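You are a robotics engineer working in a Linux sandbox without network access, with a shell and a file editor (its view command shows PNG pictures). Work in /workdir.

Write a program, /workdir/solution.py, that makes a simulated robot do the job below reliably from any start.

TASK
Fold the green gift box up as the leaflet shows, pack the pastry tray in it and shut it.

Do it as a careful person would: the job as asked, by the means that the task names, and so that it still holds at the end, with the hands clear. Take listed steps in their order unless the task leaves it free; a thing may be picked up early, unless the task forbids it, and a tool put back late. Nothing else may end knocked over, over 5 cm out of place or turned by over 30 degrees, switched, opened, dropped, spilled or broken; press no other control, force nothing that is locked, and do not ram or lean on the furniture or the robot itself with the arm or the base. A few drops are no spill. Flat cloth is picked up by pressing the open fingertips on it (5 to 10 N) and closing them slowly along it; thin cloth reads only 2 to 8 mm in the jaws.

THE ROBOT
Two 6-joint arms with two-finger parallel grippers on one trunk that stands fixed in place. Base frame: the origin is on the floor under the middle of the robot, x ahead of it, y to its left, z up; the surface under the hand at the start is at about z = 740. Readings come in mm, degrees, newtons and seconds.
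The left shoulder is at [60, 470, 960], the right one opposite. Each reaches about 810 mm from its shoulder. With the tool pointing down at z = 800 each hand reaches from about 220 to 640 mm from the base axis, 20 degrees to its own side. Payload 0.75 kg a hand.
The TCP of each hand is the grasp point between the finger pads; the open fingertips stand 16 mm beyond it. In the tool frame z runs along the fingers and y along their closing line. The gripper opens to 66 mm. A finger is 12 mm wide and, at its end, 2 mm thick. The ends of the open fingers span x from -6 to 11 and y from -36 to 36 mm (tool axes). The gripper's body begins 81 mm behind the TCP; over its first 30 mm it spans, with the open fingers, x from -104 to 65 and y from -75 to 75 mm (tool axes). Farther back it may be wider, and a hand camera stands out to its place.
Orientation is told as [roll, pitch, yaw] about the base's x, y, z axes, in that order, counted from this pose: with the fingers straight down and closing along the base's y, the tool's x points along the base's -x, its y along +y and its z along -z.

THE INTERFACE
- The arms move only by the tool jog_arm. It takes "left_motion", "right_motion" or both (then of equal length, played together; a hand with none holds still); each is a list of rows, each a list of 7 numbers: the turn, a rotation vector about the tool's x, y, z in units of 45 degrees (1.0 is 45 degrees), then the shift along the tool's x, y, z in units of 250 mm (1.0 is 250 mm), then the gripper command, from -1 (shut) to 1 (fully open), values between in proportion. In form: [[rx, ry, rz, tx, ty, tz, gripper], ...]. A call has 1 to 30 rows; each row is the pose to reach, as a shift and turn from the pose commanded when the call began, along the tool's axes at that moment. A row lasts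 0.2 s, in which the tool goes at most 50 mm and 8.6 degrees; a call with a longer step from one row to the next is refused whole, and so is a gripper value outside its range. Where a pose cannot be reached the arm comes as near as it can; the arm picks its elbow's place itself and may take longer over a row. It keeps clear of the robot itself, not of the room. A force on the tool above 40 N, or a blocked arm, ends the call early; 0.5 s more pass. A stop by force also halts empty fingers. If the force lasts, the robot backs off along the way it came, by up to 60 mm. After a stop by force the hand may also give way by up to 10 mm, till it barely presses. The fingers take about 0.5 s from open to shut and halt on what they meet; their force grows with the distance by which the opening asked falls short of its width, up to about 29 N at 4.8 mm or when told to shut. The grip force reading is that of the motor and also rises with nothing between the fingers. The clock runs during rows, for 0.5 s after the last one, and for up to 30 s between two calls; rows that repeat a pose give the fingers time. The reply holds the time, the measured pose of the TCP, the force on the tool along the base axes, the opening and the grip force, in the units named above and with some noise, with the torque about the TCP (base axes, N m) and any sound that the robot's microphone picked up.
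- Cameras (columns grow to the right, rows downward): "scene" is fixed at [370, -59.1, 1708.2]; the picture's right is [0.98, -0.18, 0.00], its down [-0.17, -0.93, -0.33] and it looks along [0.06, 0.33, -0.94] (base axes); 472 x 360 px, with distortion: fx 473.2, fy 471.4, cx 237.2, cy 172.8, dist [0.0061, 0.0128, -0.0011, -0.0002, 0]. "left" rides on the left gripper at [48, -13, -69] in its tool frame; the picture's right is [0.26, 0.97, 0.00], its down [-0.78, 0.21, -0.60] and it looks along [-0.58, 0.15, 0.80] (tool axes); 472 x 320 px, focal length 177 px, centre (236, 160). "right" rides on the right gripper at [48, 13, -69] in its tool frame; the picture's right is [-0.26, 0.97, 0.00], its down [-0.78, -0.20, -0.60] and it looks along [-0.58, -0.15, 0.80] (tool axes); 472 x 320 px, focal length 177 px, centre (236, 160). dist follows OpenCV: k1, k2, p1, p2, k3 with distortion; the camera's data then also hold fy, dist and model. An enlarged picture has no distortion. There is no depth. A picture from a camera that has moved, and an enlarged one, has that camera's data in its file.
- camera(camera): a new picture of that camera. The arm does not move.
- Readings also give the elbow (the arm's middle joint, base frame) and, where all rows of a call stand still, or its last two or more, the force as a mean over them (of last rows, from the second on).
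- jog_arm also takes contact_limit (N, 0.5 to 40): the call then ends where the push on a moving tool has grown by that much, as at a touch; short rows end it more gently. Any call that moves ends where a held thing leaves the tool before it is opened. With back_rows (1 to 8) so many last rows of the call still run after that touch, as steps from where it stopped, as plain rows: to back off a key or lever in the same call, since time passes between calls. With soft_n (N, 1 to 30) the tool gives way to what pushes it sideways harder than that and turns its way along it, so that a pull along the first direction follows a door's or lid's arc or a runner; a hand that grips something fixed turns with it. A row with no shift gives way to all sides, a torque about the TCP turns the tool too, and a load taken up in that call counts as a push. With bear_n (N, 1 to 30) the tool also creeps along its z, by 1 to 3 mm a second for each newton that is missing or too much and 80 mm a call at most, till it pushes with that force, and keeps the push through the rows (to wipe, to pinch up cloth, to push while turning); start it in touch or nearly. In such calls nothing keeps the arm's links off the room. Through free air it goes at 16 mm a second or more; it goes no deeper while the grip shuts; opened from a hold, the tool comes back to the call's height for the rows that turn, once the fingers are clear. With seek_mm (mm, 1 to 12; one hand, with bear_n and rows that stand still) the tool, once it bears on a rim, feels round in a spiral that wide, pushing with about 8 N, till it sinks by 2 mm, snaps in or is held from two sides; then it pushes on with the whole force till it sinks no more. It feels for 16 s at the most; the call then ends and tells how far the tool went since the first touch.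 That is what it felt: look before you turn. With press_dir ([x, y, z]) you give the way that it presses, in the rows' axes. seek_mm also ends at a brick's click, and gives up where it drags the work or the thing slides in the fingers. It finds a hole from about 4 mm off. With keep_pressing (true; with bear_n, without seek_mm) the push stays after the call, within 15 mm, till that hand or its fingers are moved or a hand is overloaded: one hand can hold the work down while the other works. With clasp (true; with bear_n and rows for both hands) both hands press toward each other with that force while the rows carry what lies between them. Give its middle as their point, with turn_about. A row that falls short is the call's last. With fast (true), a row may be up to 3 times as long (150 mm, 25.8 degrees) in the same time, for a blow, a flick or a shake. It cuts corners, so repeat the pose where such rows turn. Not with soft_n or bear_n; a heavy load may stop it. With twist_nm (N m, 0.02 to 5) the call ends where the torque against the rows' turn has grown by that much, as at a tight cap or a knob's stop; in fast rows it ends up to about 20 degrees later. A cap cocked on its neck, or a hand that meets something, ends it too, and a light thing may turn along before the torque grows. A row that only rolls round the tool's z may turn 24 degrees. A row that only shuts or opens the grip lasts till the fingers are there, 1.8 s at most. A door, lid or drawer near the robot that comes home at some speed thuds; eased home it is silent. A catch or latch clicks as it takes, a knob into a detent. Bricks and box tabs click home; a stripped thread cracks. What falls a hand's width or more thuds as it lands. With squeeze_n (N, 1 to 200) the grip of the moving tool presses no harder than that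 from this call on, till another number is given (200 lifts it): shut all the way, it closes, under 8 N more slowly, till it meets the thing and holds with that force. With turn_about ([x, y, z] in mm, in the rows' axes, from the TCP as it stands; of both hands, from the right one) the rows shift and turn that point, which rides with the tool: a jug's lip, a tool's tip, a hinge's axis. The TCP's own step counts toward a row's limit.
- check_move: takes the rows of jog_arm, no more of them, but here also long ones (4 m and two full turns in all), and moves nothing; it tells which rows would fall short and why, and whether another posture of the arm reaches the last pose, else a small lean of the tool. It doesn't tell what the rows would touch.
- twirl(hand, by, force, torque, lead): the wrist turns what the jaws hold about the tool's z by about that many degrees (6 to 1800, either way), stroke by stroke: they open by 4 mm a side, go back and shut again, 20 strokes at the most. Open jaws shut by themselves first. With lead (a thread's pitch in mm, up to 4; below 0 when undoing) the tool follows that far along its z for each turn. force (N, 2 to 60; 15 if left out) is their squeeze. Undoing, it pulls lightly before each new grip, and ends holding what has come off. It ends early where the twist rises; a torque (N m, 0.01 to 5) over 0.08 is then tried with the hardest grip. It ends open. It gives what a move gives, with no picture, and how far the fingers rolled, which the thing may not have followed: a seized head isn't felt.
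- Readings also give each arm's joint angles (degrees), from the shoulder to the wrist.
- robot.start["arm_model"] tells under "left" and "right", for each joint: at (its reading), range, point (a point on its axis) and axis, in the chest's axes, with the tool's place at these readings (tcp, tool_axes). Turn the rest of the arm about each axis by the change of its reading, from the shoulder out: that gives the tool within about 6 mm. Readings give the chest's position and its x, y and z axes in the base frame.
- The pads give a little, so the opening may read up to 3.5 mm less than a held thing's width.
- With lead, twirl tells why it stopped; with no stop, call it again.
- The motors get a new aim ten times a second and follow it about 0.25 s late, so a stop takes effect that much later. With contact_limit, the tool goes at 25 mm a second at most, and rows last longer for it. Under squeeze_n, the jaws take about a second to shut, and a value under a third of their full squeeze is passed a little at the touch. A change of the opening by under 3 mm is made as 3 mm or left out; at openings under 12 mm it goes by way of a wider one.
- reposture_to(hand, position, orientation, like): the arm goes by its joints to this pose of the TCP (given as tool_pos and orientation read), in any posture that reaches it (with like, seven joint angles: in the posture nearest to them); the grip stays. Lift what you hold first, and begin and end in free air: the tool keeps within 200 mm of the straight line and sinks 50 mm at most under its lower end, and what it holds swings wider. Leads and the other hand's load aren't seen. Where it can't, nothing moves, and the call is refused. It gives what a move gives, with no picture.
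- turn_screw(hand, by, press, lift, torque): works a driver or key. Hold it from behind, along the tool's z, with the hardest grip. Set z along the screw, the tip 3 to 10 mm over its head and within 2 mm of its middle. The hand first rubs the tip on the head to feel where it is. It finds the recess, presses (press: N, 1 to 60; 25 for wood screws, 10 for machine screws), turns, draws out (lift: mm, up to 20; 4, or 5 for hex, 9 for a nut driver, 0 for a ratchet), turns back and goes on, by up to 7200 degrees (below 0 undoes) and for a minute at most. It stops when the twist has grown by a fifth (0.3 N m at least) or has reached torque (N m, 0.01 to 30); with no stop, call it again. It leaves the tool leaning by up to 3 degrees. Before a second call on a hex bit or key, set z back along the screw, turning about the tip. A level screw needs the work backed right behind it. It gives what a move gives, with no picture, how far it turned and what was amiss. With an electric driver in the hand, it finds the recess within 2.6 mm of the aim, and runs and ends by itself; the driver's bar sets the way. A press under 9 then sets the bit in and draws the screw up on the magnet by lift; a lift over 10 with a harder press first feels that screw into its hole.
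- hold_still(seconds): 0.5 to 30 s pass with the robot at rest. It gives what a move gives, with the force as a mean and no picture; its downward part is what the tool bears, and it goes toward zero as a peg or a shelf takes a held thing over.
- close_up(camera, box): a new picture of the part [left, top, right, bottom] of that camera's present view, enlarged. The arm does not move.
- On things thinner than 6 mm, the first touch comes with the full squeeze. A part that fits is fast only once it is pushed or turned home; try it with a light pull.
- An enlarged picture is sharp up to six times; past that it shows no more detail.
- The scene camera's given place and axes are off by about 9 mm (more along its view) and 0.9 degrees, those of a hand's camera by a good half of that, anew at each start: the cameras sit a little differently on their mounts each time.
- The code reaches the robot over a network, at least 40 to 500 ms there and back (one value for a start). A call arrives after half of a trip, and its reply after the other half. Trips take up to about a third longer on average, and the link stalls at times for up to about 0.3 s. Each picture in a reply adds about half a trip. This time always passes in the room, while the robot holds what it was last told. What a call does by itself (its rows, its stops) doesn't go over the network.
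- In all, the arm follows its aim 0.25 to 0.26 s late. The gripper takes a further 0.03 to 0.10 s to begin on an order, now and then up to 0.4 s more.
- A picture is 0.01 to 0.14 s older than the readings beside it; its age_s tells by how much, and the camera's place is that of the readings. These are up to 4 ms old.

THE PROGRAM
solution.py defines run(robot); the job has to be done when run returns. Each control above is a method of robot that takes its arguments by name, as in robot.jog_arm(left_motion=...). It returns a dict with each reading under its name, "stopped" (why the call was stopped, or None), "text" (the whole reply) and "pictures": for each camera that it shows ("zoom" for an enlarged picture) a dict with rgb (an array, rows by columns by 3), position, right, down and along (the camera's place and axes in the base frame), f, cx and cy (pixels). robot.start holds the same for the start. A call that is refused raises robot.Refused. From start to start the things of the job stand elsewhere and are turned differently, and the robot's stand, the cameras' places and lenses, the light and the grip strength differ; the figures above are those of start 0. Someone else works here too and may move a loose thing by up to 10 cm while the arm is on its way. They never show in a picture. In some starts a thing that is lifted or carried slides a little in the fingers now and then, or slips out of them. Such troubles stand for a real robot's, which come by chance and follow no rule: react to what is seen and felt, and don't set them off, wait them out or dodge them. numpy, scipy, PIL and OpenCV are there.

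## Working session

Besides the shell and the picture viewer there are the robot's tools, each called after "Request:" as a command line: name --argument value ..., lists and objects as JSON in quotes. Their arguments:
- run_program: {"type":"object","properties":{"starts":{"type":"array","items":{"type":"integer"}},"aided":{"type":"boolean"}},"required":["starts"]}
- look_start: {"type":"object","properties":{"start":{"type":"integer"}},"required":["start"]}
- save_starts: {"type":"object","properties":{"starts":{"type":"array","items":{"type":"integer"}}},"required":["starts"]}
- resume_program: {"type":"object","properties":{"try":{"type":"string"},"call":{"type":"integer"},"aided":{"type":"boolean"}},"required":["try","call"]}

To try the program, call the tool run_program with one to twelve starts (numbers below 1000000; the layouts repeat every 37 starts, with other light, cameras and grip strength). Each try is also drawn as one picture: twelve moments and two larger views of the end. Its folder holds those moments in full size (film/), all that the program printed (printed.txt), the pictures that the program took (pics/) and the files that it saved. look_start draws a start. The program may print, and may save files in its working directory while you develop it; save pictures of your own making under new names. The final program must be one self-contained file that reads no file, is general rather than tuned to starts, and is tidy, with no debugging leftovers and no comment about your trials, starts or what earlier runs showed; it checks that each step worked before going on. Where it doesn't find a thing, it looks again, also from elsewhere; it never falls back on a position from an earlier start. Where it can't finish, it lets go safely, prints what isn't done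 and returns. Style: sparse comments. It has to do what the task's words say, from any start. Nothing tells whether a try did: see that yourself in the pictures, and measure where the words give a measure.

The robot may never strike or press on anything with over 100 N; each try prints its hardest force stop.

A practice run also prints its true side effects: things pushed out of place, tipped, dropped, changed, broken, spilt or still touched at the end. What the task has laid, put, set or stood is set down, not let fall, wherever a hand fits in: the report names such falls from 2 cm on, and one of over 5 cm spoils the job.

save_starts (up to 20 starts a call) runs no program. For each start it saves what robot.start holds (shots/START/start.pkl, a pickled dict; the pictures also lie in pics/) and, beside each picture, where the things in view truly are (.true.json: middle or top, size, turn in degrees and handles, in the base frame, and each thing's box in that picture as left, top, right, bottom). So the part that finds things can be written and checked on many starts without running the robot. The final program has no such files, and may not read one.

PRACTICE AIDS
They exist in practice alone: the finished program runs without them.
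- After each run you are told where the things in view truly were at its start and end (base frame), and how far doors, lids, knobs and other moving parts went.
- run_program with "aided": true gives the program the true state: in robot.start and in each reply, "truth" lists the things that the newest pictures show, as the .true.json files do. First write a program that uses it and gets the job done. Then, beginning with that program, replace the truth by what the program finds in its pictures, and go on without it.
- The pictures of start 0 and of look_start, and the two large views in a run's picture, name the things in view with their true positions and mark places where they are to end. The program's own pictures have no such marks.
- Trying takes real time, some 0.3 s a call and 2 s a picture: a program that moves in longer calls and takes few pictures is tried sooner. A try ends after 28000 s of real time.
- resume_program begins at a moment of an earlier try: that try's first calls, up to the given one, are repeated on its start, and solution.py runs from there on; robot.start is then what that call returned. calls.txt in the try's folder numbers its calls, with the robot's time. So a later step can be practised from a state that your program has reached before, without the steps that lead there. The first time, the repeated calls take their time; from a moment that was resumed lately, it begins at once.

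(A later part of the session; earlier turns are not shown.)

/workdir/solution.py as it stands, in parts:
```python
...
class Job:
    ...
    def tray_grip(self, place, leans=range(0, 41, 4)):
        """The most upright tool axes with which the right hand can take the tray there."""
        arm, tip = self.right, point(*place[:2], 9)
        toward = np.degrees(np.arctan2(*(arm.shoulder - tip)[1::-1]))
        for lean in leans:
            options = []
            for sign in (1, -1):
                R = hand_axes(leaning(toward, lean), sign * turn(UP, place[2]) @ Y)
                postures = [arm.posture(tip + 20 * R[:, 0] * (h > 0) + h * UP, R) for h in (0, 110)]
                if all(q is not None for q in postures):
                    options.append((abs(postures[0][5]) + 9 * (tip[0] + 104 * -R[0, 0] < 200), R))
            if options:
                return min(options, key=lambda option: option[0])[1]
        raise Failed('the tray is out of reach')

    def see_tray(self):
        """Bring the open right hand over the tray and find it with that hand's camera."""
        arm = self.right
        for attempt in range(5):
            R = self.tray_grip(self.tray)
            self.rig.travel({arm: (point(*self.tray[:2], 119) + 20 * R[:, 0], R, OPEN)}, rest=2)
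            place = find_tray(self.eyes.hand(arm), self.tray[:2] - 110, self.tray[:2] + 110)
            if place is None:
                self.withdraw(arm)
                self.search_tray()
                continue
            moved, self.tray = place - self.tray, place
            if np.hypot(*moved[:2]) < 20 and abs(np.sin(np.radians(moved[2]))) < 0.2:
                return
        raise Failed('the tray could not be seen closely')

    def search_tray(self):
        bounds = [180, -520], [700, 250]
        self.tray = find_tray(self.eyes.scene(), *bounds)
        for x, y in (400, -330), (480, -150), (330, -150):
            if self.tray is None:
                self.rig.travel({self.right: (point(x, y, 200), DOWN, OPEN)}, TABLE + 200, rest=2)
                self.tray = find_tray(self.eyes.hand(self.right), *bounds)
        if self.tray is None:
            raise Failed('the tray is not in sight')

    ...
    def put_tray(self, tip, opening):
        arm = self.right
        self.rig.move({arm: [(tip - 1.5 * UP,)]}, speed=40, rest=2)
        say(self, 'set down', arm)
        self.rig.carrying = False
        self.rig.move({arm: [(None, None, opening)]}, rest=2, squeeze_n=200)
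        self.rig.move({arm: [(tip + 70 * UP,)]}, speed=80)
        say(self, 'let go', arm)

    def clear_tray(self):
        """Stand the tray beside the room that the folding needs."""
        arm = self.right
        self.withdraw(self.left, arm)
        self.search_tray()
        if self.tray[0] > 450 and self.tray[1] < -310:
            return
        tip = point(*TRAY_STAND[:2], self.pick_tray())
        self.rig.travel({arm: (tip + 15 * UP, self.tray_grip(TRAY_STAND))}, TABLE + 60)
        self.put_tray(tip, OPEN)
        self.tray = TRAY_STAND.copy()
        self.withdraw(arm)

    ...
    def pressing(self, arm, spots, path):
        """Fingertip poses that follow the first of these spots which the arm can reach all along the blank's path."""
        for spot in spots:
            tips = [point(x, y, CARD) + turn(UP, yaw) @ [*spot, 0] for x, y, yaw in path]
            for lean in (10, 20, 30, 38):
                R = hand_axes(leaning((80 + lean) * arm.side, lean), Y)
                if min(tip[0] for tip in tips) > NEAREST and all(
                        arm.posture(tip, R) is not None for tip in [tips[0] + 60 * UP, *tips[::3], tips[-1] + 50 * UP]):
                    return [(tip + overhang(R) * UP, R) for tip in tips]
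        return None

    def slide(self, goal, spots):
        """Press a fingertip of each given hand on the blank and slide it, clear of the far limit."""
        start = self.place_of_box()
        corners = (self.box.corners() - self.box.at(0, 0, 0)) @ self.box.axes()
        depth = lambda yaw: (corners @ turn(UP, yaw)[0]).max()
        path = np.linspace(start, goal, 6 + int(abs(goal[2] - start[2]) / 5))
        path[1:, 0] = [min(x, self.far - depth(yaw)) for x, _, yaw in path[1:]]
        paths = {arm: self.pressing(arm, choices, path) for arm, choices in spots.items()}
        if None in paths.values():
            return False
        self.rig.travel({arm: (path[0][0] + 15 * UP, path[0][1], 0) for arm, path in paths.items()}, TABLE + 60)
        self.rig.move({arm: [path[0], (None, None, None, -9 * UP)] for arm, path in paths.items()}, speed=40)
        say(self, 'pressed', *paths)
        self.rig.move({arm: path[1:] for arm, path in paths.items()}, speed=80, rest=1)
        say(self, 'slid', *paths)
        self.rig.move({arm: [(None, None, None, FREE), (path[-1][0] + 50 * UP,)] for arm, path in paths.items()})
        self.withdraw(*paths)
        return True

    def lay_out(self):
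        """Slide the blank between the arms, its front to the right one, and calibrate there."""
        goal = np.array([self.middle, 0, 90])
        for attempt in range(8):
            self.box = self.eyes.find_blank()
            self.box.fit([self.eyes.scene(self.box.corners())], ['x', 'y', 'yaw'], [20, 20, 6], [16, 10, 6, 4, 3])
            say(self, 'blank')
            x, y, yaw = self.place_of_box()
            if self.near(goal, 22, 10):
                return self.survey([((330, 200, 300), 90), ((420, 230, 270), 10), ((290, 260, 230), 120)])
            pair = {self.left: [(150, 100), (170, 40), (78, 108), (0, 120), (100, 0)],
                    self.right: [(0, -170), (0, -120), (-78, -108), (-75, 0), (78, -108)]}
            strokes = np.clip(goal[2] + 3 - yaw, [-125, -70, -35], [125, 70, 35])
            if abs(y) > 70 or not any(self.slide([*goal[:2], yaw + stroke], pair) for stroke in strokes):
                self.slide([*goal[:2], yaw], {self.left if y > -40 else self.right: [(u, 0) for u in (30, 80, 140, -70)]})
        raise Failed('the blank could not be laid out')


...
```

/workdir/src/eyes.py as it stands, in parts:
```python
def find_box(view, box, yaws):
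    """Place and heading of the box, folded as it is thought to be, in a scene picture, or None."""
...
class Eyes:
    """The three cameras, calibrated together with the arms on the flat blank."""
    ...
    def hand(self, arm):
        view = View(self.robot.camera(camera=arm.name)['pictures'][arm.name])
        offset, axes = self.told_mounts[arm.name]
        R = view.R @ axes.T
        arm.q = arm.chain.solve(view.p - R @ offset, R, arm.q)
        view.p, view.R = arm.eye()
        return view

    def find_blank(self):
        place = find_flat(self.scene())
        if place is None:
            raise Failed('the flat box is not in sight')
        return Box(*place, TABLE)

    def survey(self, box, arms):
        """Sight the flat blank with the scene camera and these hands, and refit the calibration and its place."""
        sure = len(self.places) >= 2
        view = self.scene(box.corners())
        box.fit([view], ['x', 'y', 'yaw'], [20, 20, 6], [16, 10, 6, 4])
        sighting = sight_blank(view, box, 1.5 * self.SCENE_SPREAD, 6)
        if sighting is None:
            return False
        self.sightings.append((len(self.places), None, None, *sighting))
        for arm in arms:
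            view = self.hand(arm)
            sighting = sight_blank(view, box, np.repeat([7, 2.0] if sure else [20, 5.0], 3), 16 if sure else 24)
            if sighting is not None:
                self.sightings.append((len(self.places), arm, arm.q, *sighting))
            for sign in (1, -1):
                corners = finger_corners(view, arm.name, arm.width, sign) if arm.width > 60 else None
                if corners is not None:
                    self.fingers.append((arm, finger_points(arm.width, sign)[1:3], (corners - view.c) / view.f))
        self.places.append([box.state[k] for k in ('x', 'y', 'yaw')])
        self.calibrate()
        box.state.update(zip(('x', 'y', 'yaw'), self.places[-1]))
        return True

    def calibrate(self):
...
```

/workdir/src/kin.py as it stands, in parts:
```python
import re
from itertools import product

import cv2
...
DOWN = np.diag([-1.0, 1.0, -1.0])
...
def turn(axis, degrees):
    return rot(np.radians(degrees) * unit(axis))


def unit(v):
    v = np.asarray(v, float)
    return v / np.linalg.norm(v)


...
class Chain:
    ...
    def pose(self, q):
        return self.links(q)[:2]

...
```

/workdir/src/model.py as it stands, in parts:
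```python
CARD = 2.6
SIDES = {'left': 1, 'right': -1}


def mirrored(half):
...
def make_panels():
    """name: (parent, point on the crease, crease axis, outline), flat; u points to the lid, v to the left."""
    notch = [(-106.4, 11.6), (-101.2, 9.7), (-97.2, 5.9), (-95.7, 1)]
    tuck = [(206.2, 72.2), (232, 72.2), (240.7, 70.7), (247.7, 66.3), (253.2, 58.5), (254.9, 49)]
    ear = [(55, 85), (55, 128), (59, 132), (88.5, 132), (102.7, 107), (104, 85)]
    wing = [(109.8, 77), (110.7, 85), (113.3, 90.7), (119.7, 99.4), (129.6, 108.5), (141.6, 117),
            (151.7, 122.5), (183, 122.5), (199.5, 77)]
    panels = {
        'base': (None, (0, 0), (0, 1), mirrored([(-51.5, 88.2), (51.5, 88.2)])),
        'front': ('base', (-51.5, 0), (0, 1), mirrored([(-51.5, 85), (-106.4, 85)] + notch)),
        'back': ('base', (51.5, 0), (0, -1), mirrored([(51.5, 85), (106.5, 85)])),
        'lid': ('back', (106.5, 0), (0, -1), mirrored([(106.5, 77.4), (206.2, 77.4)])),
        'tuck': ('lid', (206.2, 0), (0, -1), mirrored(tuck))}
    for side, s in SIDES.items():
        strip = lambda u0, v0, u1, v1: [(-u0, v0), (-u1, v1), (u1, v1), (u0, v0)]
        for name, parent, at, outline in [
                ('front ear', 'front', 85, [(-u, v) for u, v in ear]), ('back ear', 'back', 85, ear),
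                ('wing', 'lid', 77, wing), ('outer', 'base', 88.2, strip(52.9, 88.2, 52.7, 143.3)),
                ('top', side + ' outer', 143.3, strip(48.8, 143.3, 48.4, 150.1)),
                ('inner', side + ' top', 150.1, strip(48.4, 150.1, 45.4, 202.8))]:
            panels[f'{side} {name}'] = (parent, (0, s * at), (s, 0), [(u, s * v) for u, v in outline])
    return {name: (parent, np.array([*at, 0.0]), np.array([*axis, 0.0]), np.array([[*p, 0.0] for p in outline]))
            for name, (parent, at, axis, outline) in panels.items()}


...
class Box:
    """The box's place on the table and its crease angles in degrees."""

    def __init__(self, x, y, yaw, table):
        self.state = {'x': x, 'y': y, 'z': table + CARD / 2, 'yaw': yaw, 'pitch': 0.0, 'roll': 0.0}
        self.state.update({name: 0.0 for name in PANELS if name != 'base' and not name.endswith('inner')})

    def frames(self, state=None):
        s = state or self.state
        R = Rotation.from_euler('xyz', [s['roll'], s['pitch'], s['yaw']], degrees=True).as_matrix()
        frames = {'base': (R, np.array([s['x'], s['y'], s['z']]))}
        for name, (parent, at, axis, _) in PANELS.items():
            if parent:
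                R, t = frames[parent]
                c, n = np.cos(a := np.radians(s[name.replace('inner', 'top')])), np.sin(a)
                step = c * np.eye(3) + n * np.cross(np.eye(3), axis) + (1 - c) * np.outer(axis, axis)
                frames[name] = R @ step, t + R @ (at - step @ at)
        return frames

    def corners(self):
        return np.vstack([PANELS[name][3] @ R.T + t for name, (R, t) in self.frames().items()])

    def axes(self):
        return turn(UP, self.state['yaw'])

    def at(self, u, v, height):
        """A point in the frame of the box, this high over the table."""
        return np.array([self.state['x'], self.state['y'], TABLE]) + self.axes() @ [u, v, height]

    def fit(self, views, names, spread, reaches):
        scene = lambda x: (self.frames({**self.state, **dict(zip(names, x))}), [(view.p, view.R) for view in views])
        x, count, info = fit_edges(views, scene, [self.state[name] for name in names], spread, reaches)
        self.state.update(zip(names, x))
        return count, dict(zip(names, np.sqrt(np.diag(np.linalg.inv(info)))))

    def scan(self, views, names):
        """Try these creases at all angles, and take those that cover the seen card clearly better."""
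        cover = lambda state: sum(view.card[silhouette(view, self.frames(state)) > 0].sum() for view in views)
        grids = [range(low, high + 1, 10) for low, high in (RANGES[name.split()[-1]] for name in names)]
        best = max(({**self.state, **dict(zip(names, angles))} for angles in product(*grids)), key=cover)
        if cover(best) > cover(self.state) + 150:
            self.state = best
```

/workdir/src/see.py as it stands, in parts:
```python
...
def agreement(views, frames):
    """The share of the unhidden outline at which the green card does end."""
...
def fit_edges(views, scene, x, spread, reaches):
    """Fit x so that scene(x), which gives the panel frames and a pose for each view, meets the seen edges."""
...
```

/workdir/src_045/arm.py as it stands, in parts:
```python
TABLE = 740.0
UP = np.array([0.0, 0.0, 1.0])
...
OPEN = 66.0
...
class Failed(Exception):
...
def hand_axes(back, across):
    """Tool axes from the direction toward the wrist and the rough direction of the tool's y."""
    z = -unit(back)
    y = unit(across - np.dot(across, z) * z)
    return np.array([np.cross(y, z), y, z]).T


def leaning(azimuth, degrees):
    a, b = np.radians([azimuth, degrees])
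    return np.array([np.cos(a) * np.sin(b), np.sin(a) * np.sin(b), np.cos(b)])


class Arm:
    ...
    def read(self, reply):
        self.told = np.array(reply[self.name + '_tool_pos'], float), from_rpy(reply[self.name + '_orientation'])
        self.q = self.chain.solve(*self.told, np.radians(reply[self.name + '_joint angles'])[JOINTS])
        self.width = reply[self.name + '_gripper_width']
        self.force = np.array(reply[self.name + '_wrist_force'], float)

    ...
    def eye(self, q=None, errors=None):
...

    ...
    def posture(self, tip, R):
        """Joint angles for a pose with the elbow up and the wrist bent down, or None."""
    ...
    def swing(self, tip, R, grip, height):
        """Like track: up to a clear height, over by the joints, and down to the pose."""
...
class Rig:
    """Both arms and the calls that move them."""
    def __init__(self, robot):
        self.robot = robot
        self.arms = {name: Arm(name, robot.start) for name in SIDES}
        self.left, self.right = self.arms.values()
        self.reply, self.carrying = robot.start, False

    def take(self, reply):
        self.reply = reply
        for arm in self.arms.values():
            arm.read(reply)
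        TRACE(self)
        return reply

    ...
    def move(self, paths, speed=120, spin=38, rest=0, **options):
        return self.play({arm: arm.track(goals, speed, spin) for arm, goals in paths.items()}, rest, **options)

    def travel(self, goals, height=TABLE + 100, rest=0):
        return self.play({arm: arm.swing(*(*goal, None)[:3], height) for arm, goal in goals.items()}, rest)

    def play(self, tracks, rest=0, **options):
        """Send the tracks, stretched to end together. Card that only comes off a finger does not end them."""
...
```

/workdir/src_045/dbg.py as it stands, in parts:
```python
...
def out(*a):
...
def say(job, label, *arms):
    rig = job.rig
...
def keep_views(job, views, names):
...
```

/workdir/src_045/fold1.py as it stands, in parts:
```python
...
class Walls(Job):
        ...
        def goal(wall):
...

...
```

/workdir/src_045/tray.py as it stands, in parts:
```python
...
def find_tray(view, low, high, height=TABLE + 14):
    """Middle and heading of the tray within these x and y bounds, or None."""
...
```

```bash
cd /workdir && cat > src/job.py <<'E'
FREE = np.zeros(3)
X, Y = np.eye(3)[:2]
NEAREST = 272
TRAY_STAND = np.array([480.0, -330.0, 90.0])
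CREASES = [['front'], ['back', 'lid'], ['lid', 'tuck']] + [
    [f'{side} {name}' for name in names] for side in SIDES for names in (['outer', 'top'], ['front ear'], ['back ear'], ['wing'])]


def point(x, y, height):
    return np.array([x, y, TABLE + height])


def overhang(R, way=UP):
    """How far the corners of the shut fingertips stand out from their middle along a direction."""
    return 5.1 * abs(R[:, 0] @ way) + 2 * abs(R[:, 1] @ way)


class Table:
    """Finding the box, keeping track of it and moving it about."""

    def __init__(self, robot):
        self.robot, self.rig = robot, Rig(robot)
        self.left, self.right = self.rig.left, self.rig.right
        self.eyes = Eyes(self.rig)
        self.box, self.tray, self.locked, self.retries = Box(350, 100, 0), None, [], 0

    def rest_pose(self, arm):
        return point(330, 430 * arm.side, 230), DOWN

    def withdraw(self, *arms, height=130):
        self.rig.travel({arm: (*self.rest_pose(arm), OPEN) for arm in arms}, height)
        for arm in arms:
            if arm.adrift:
                self.rig.place(arm, *self.rest_pose(arm))

    def let_go(self):
        """Open the hands, draw them back along the fingers and take them to their rests."""
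        self.rig.carrying = False
        for arm in self.right, self.left:
            with suppress(Failed, self.robot.Refused):
                tip, R = arm.pose()
                self.rig.move({arm: [(tip, R, OPEN if arm.width > 1.5 else None, FREE)]}, rest=2, squeeze_n=200)
                if tip[2] < TABLE + 200:
                    self.rig.move({arm: [(tip + 80 * unit(UP - 3 * R[:, 2]),)]}, speed=70)
        for arm in self.right, self.left:
            try:
                self.withdraw(arm, height=200)
            except (Failed, self.robot.Refused):
                self.rig.place(arm, *self.rest_pose(arm))

    def face_box(self, x, y, height, roll):
        """Point both open hands at the box from this place of the wrists."""
        goals = {}
        for arm in self.left, self.right:
            wrist = point(x, y * arm.side, height)
            back = unit(wrist - self.box.at(30, 0, 0) - 90 * arm.side * Y)
            goals[arm] = wrist - 216 * back, hand_axes(back, turn(UP, -roll * arm.side) @ Y), OPEN
        self.rig.travel(goals, rest=2)

    def locate(self):
        """Find the box anew with the scene camera."""
        turns = np.arange(-180, 180, 5) if self.box.state['lid'] < 30 else np.arange(-60, 60, 5)
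        place = find_box(self.eyes.scene(), self.box, self.box.state['yaw'] + turns)
        if place is None:
            raise Failed('the box is not in sight')
        self.box.put([*place[:2], (place[2] + 90) % 360 - 90])
        self.box.fit([self.eyes.scene(self.box.corners())], [], [20, 20, 6])
        say(self, 'located')

    def look(self, arms, names=(), spread=8, scans=()):
        """Refit the box's place and these angles to new pictures."""
        views = [self.eyes.hand(arm) for arm in arms] + [self.eyes.scene(self.box.corners())]
        keep_views(self, views, names)
        for group in scans:
            self.box.scan(views, group)
        count = self.box.fit(views, list(names), [8, 8, 3] + [spread] * len(names))
        say(self, 'look %d %.2f' % (count, agreement(views, self.box.frames())))
        if count < 50 or agreement(views, self.box.frames()) < 0.55:
            raise Failed('the box is not as it was expected')

    def inspect(self):
        """Find the box and all its angles, from above and from both sides."""
        self.locate()
        self.face_box(360, 430, 340, 90)
        loose = [names for names in CREASES if not any(names[0].startswith(side) for side in self.locked) or 'wing' in names[0]]
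        self.look([self.left, self.right], list(dict.fromkeys(sum(loose, []))), 5, 2 * loose)

    def approach(self, goals, height):
        """Bring the hands over their goals, see that the box is still there, and go down."""
        self.rig.travel({arm: (np.r_[tip[:2], max(tip[2], TABLE + height)], R, grip) for arm, (tip, R, grip) in goals.items()}, height, 1)
        before = self.box.at(0, 0, 0)
        self.look(goals)
        self.rig.move({arm: [(goal[0] + self.box.at(0, 0, 0) - before,)] for arm, goal in goals.items()})

    def survey(self, stations):
        """Calibrate on the flat blank, looking at it from these stations."""
        for station in stations:
            self.face_box(*station)
            self.eyes.survey(self.box, [self.left, self.right])
            say(self, 'survey')
            out('     n', len(self.eyes.sightings), len(self.eyes.fingers), 'misfit', np.abs(self.eyes.misfit).max())

    def look_round(self):
        for arm in self.left, self.right:
            self.rig.place(arm, *self.rest_pose(arm))
        self.locate()
        self.survey([(400, 250, 340, 0), (270, 290, 270, 75)])
        xs = self.box.corners()[:, 0]
        self.middle = np.clip((xs.min() + xs.max()) / 2 - 30, 335, 385)
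        self.far = max(xs.max() - 4, self.middle + 208)

    def near(self, goal, gap, angle):
        off = self.box.place() - goal
        return np.hypot(*off[:2]) < gap and abs(off[2]) < angle

    def pressing(self, arm, spots, path):
        """Fingertip poses that follow the first of these spots which the arm can reach all along the blank's path."""
        for spot in spots:
            tips = [point(x, y, CARD) + turn(UP, yaw) @ [*spot, 0] for x, y, yaw in path]
            for lean in 10, 20, 30, 38:
                R = hand_axes(leaning((80 + lean) * arm.side, lean), Y)
                if min(tip[0] for tip in tips) > NEAREST and all(
                        arm.posture(tip, R) is not None for tip in [tips[0] + 60 * UP, *tips[::3], tips[-1] + 50 * UP]):
                    return [(tip + overhang(R) * UP, R) for tip in tips]
        return None

    def slide(self, goal, spots):
        """Press a fingertip of each given hand on the blank and slide it, clear of the far limit."""
        start = self.box.place()
        corners = (self.box.corners() - self.box.at(0, 0, 0)) @ self.box.axes()
        depth = lambda yaw: (corners @ turn(UP, yaw)[0]).max()
        path = np.linspace(start, goal, 6 + int(abs(goal[2] - start[2]) / 5))
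        path[1:, 0] = [min(x, self.far - depth(yaw)) for x, _, yaw in path[1:]]
        paths = {arm: self.pressing(arm, choices, path) for arm, choices in spots.items()}
        if None in paths.values():
            return False
        self.approach({arm: (path[0][0] + 15 * UP, path[0][1], 0) for arm, path in paths.items()}, 60)
        self.rig.move({arm: [path[0], (None, None, None, -9 * UP)] for arm, path in paths.items()}, speed=40)
        self.rig.move({arm: path[1:] for arm, path in paths.items()}, speed=80, rest=1)
        say(self, 'slid', *paths)
        self.rig.move({arm: [(None, None, None, FREE), (path[-1][0] + 50 * UP,)] for arm, path in paths.items()})
        self.withdraw(*paths)
        return True

    def slide_blank(self, goal):
        x, y, yaw = self.box.place()
        pair = {self.left: [(150, 100), (170, 40), (78, 108), (0, 120), (100, 0)],
                self.right: [(0, -170), (0, -120), (-78, -108), (-75, 0), (78, -108)]}
        strokes = np.clip(goal[2] + 3 - yaw, [-125, -70, -35], [125, 70, 35])
        if abs(y) > 70 or not any(self.slide([*goal[:2], yaw + stroke], pair) for stroke in strokes):
            self.slide([*goal[:2], yaw], {self.left if y > -40 else self.right: [(u, 0) for u in (30, 80, 140, -70)]})

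    def slide_box(self, goal):
        """Take the box by its front wall and slide it as far toward the goal as a hand reaches."""
        places, options = np.linspace(self.box.place(), goal, 10), []
        for lean, (arm, across), sign in product((0, 0.35, 0.7), ((self.right, 45), (self.left, -45)), (1, -1)):
            path = []
            for x, y, yaw in places:
                u, v, _ = turn(UP, yaw).T
                tip, R = point(x, y, 36) - 53 * u + across * v, hand_axes(UP + lean * np.sign(across) * v, sign * u)
                postures = [arm.posture(tip + height * UP, R) for height in (0, 65)]
                if any(q is None or abs(q[5]) > 2.6 for q in postures):
                    break
                path.append((tip, R))
            options.append((arm, path))
        arm, path = max(options, key=lambda option: len(option[1]))
        if len(path) < 3:
            raise Failed('the box is out of reach')
        self.approach({arm: (path[0][0] + 35 * UP, path[0][1], 32)}, 100)
        self.rig.move({arm: [path[0], (None, None, 0)]}, speed=80, rest=2)
        self.rig.move({arm: path[1:]}, speed=80, spin=30, rest=1)
        say(self, 'turned', arm)
        self.rig.move({arm: [(None, None, 32), (None, None, None, None, 0.3), (path[-1][0] + 60 * UP,)]})
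        self.box.put(places[len(path) - 1])
        self.withdraw(arm)

    def bring_box(self, goal):
        for _ in range(8):
            if self.near(goal, 25, 10):
                return
            (self.slide_box if self.box.state['front'] > 60 else self.slide_blank)(goal)
            self.locate()
        raise Failed('the box could not be brought between the hands')

    def lay_out(self):
        """Slide the blank between the arms, its front to the right one, and calibrate there."""
        self.locate()
        self.bring_box([self.middle, 0, 90])
        self.survey([(330, 200, 300, 90), (420, 230, 270, 10), (290, 260, 230, 120)])


class Carrying(Table):
    """Finding the tray and carrying it with the right hand."""

    def tray_grip(self, place):
        """The most upright tool axes with which the hand can take the tray there."""
        arm, tip = self.right, point(*place[:2], 9)
        toward = np.degrees(np.arctan2(*(arm.shoulder - tip)[1::-1]))
        for lean in range(0, 41, 4):
            options = []
            for sign in 1, -1:
                R = hand_axes(leaning(toward, lean), sign * turn(UP, place[2]) @ Y)
                postures = [arm.posture(tip + 20 * R[:, 0] * (h > 0) + h * UP, R) for h in (0, 110)]
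                if all(q is not None for q in postures):
                    options.append((abs(postures[0][5]) + 9 * (tip[0] + 104 * -R[0, 0] < 200), R))
            if options:
                return min(options, key=lambda option: option[0])[1]
        raise Failed('the tray is out of reach')

    def search_tray(self):
        bounds = [180, -520], [700, 250]
        self.tray = find_tray(self.eyes.scene(), *bounds)
        for x, y in (400, -330), (480, -200), (330, -200):
            if self.tray is None:
                self.rig.travel({self.right: (point(x, y, 200), DOWN, OPEN)}, 200, 2)
                self.tray = find_tray(self.eyes.hand(self.right), *bounds)
        if self.tray is None:
            raise Failed('the tray is not in sight')

    def see_tray(self):
        """Bring the open hand over the tray and find it with that hand's camera."""
        arm = self.right
        for _ in range(5):
            R = self.tray_grip(self.tray)
            self.rig.travel({arm: (point(*self.tray[:2], 119) + 20 * R[:, 0], R, OPEN)}, rest=2)
            place = find_tray(self.eyes.hand(arm), self.tray[:2] - 110, self.tray[:2] + 110)
            if place is None:
                self.withdraw(arm)
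                self.search_tray()
                continue
            moved, self.tray = place - self.tray, place
            if np.hypot(*moved[:2]) < 20 and abs(np.sin(np.radians(moved[2]))) < 0.2:
                return
        raise Failed('the tray could not be seen closely')

    def pick_tray(self):
        """Lift the tray a little, and tell how high over its foot the fingertips hold it."""
        arm = self.right
        self.see_tray()
        R = self.tray_grip(self.tray)
        tip = point(*self.tray[:2], max(15, 8 + 27 * abs(R[2, 1])))
        self.rig.move({arm: [(tip - 55 * R[:, 2], R), (tip - 30 * R[:, 2],)]}, rest=1)
        self.rig.move({arm: [(tip,)]}, speed=60, rest=1)
        say(self, 'at tray', arm)
        if arm.pose()[0][2] > tip[2] + 7:
            raise Failed('the fingers did not get round the tray')
        arm.grip = 0
        self.rig.move({arm: [(tip,)]}, rest=5, squeeze_n=6)
        say(self, 'gripped', arm)
        if not 47 < arm.width < 60:
            raise Failed('the tray is not between the fingers')
        height, self.rig.carrying = arm.pose()[0][2] - TABLE, True
        self.rig.move({arm: [(tip + 18 * UP,)]}, speed=50)
        return height

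    def put_tray(self, tip, opening):
        arm = self.right
        self.rig.move({arm: [(tip - 2 * UP,)]}, speed=40, rest=2)
        say(self, 'set down', arm)
        self.rig.carrying = False
        self.rig.move({arm: [(None, None, opening)]}, rest=2, squeeze_n=200)
        self.rig.move({arm: [(tip + 70 * UP,)]}, speed=80)

    def clear_tray(self):
        """Stand the tray beside the room that the folding needs."""
        self.withdraw(self.left, self.right)
        self.search_tray()
        if self.tray[0] < 450 or self.tray[1] > -310:
            tip = point(*TRAY_STAND[:2], self.pick_tray())
            self.rig.travel({self.right: (tip + 18 * UP, self.tray_grip(TRAY_STAND))}, 0)
            self.put_tray(tip, OPEN)
            self.tray = TRAY_STAND.copy()
            self.withdraw(self.right)
E
python3 - <<'E'
import re
s=open('/workdir/src/model.py').read()
s=s.replace("def __init__(self, x, y, yaw, table):","def __init__(self, x, y, yaw):").replace("self.state = {'x': x, 'y': y, 'z': table + CARD / 2, 'yaw': yaw, 'pitch': 0.0, 'roll': 0.0}","self.state = {'x': x, 'y': y, 'yaw': yaw}")
s=s.replace("""        R = Rotation.from_euler('xyz', [s['roll'], s['pitch'], s['yaw']], degrees=True).as_matrix()
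        frames = {'base': (R, np.array([s['x'], s['y'], s['z']]))}""","""        frames = {'base': (turn(UP, s['yaw']), np.array([s['x'], s['y'], TABLE + CARD / 2]))}""")
s=s.replace("""    def corners(self):""","""    def place(self):
        return np.array([self.state[name] for name in PLACE], float)

    def put(self, place):
        self.state.update(zip(PLACE, place))

    def corners(self):""")
a=s.index("    def fit(self"); b=s.index("    def scan(")
s=s[:a]+'''    def fit(self, views, creases, spread):
        """Fit the place and these creases to the edges in the views, and tell how many points match."""
        names = PLACE + creases
        scene = lambda x: (self.frames({**self.state, **dict(zip(names, x))}), [(view.p, view.R) for view in views])
        x, count, _ = fit_edges(views, scene, [self.state[name] for name in names], spread, [16, 10, 6, 4, 3])
        self.state.update(zip(names, x))
        return count

'''+s[b:]
s=s.replace("SIDES = {'left': 1, 'right': -1}\n","SIDES = {'left': 1, 'right': -1}\nPLACE = ['x', 'y', 'yaw']\n")
open('/workdir/src/model.py','w').write(s)
s=open('/workdir/src/kin.py').read()
s=s.replace("from itertools import product\n","from contextlib import suppress\nfrom itertools import product\n")
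open('/workdir/src/kin.py','w').write(s)
s=open('/workdir/src/eyes.py').read()
a=s.index("    def find_blank"); b=s.index("    def survey")
s=s[:a]+s[b:]
s=s.replace("box.fit([view], ['x', 'y', 'yaw'], [20, 20, 6], [16, 10, 6, 4])","box.fit([view], [], [20, 20, 6])")
s=s.replace("""        if sighting is None:
            return False
""","""        if sighting is None or agreement([view], box.frames()) < 0.55:
            raise Failed('the blank is not where it was')
""")
s=s.replace("self.places.append([box.state[k] for k in ('x', 'y', 'yaw')])","self.places.append(box.place().tolist())")
s=s.replace("""        box.state.update(zip(('x', 'y', 'yaw'), self.places[-1]))
        return True
""","""        box.put(self.places[-1])
""")
open('/workdir/src/eyes.py','w').write(s)
s=open('/workdir/src/arm.py').read()
s=s.replace("""    def travel(self, goals, height=TABLE + 100, rest=0):
        return self.play({arm: arm.swing(*(*goal, None)[:3], height) for arm, goal in goals.items()}, rest)""","""    def travel(self, goals, height=100, rest=0):
        self.play({arm: arm.swing(*(*goal, None)[:3], TABLE + height) for arm, goal in goals.items()}, rest)""")
s=s.replace("        return self.play({arm: arm.track","        self.play({arm: arm.track")
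s=s.replace("self.reply, self.carrying = robot.start, False","self.reply, self.carrying, self.clicks = robot.start, False, 0")
s=s.replace("""        self.reply = reply
        for arm""","""        self.reply = reply
        self.clicks += len(re.findall(r'heard:.*click', reply['text']))
        for arm""")
open('/workdir/src/arm.py','w').write(s)
E
grep -n "height" src/arm.py | head
```

```text
134:    def swing(self, tip, R, grip, height):
135:        """Like track: up to a clear height, over by the joints, and down to the pose."""
136:        start, above = self.aim()[0], np.r_[tip[:2], max(tip[2], height)]
140:        rows = list(self.track([(np.r_[start[:2], max(start[2], height)], None, None, np.zeros(3))], 150, 40))
142:        floor = min(max(start[2], height), above[2])
183:    def travel(self, goals, height=100, rest=0):
184:        self.play({arm: arm.swing(*(*goal, None)[:3], TABLE + height) for arm, goal in goals.items()}, rest)
```

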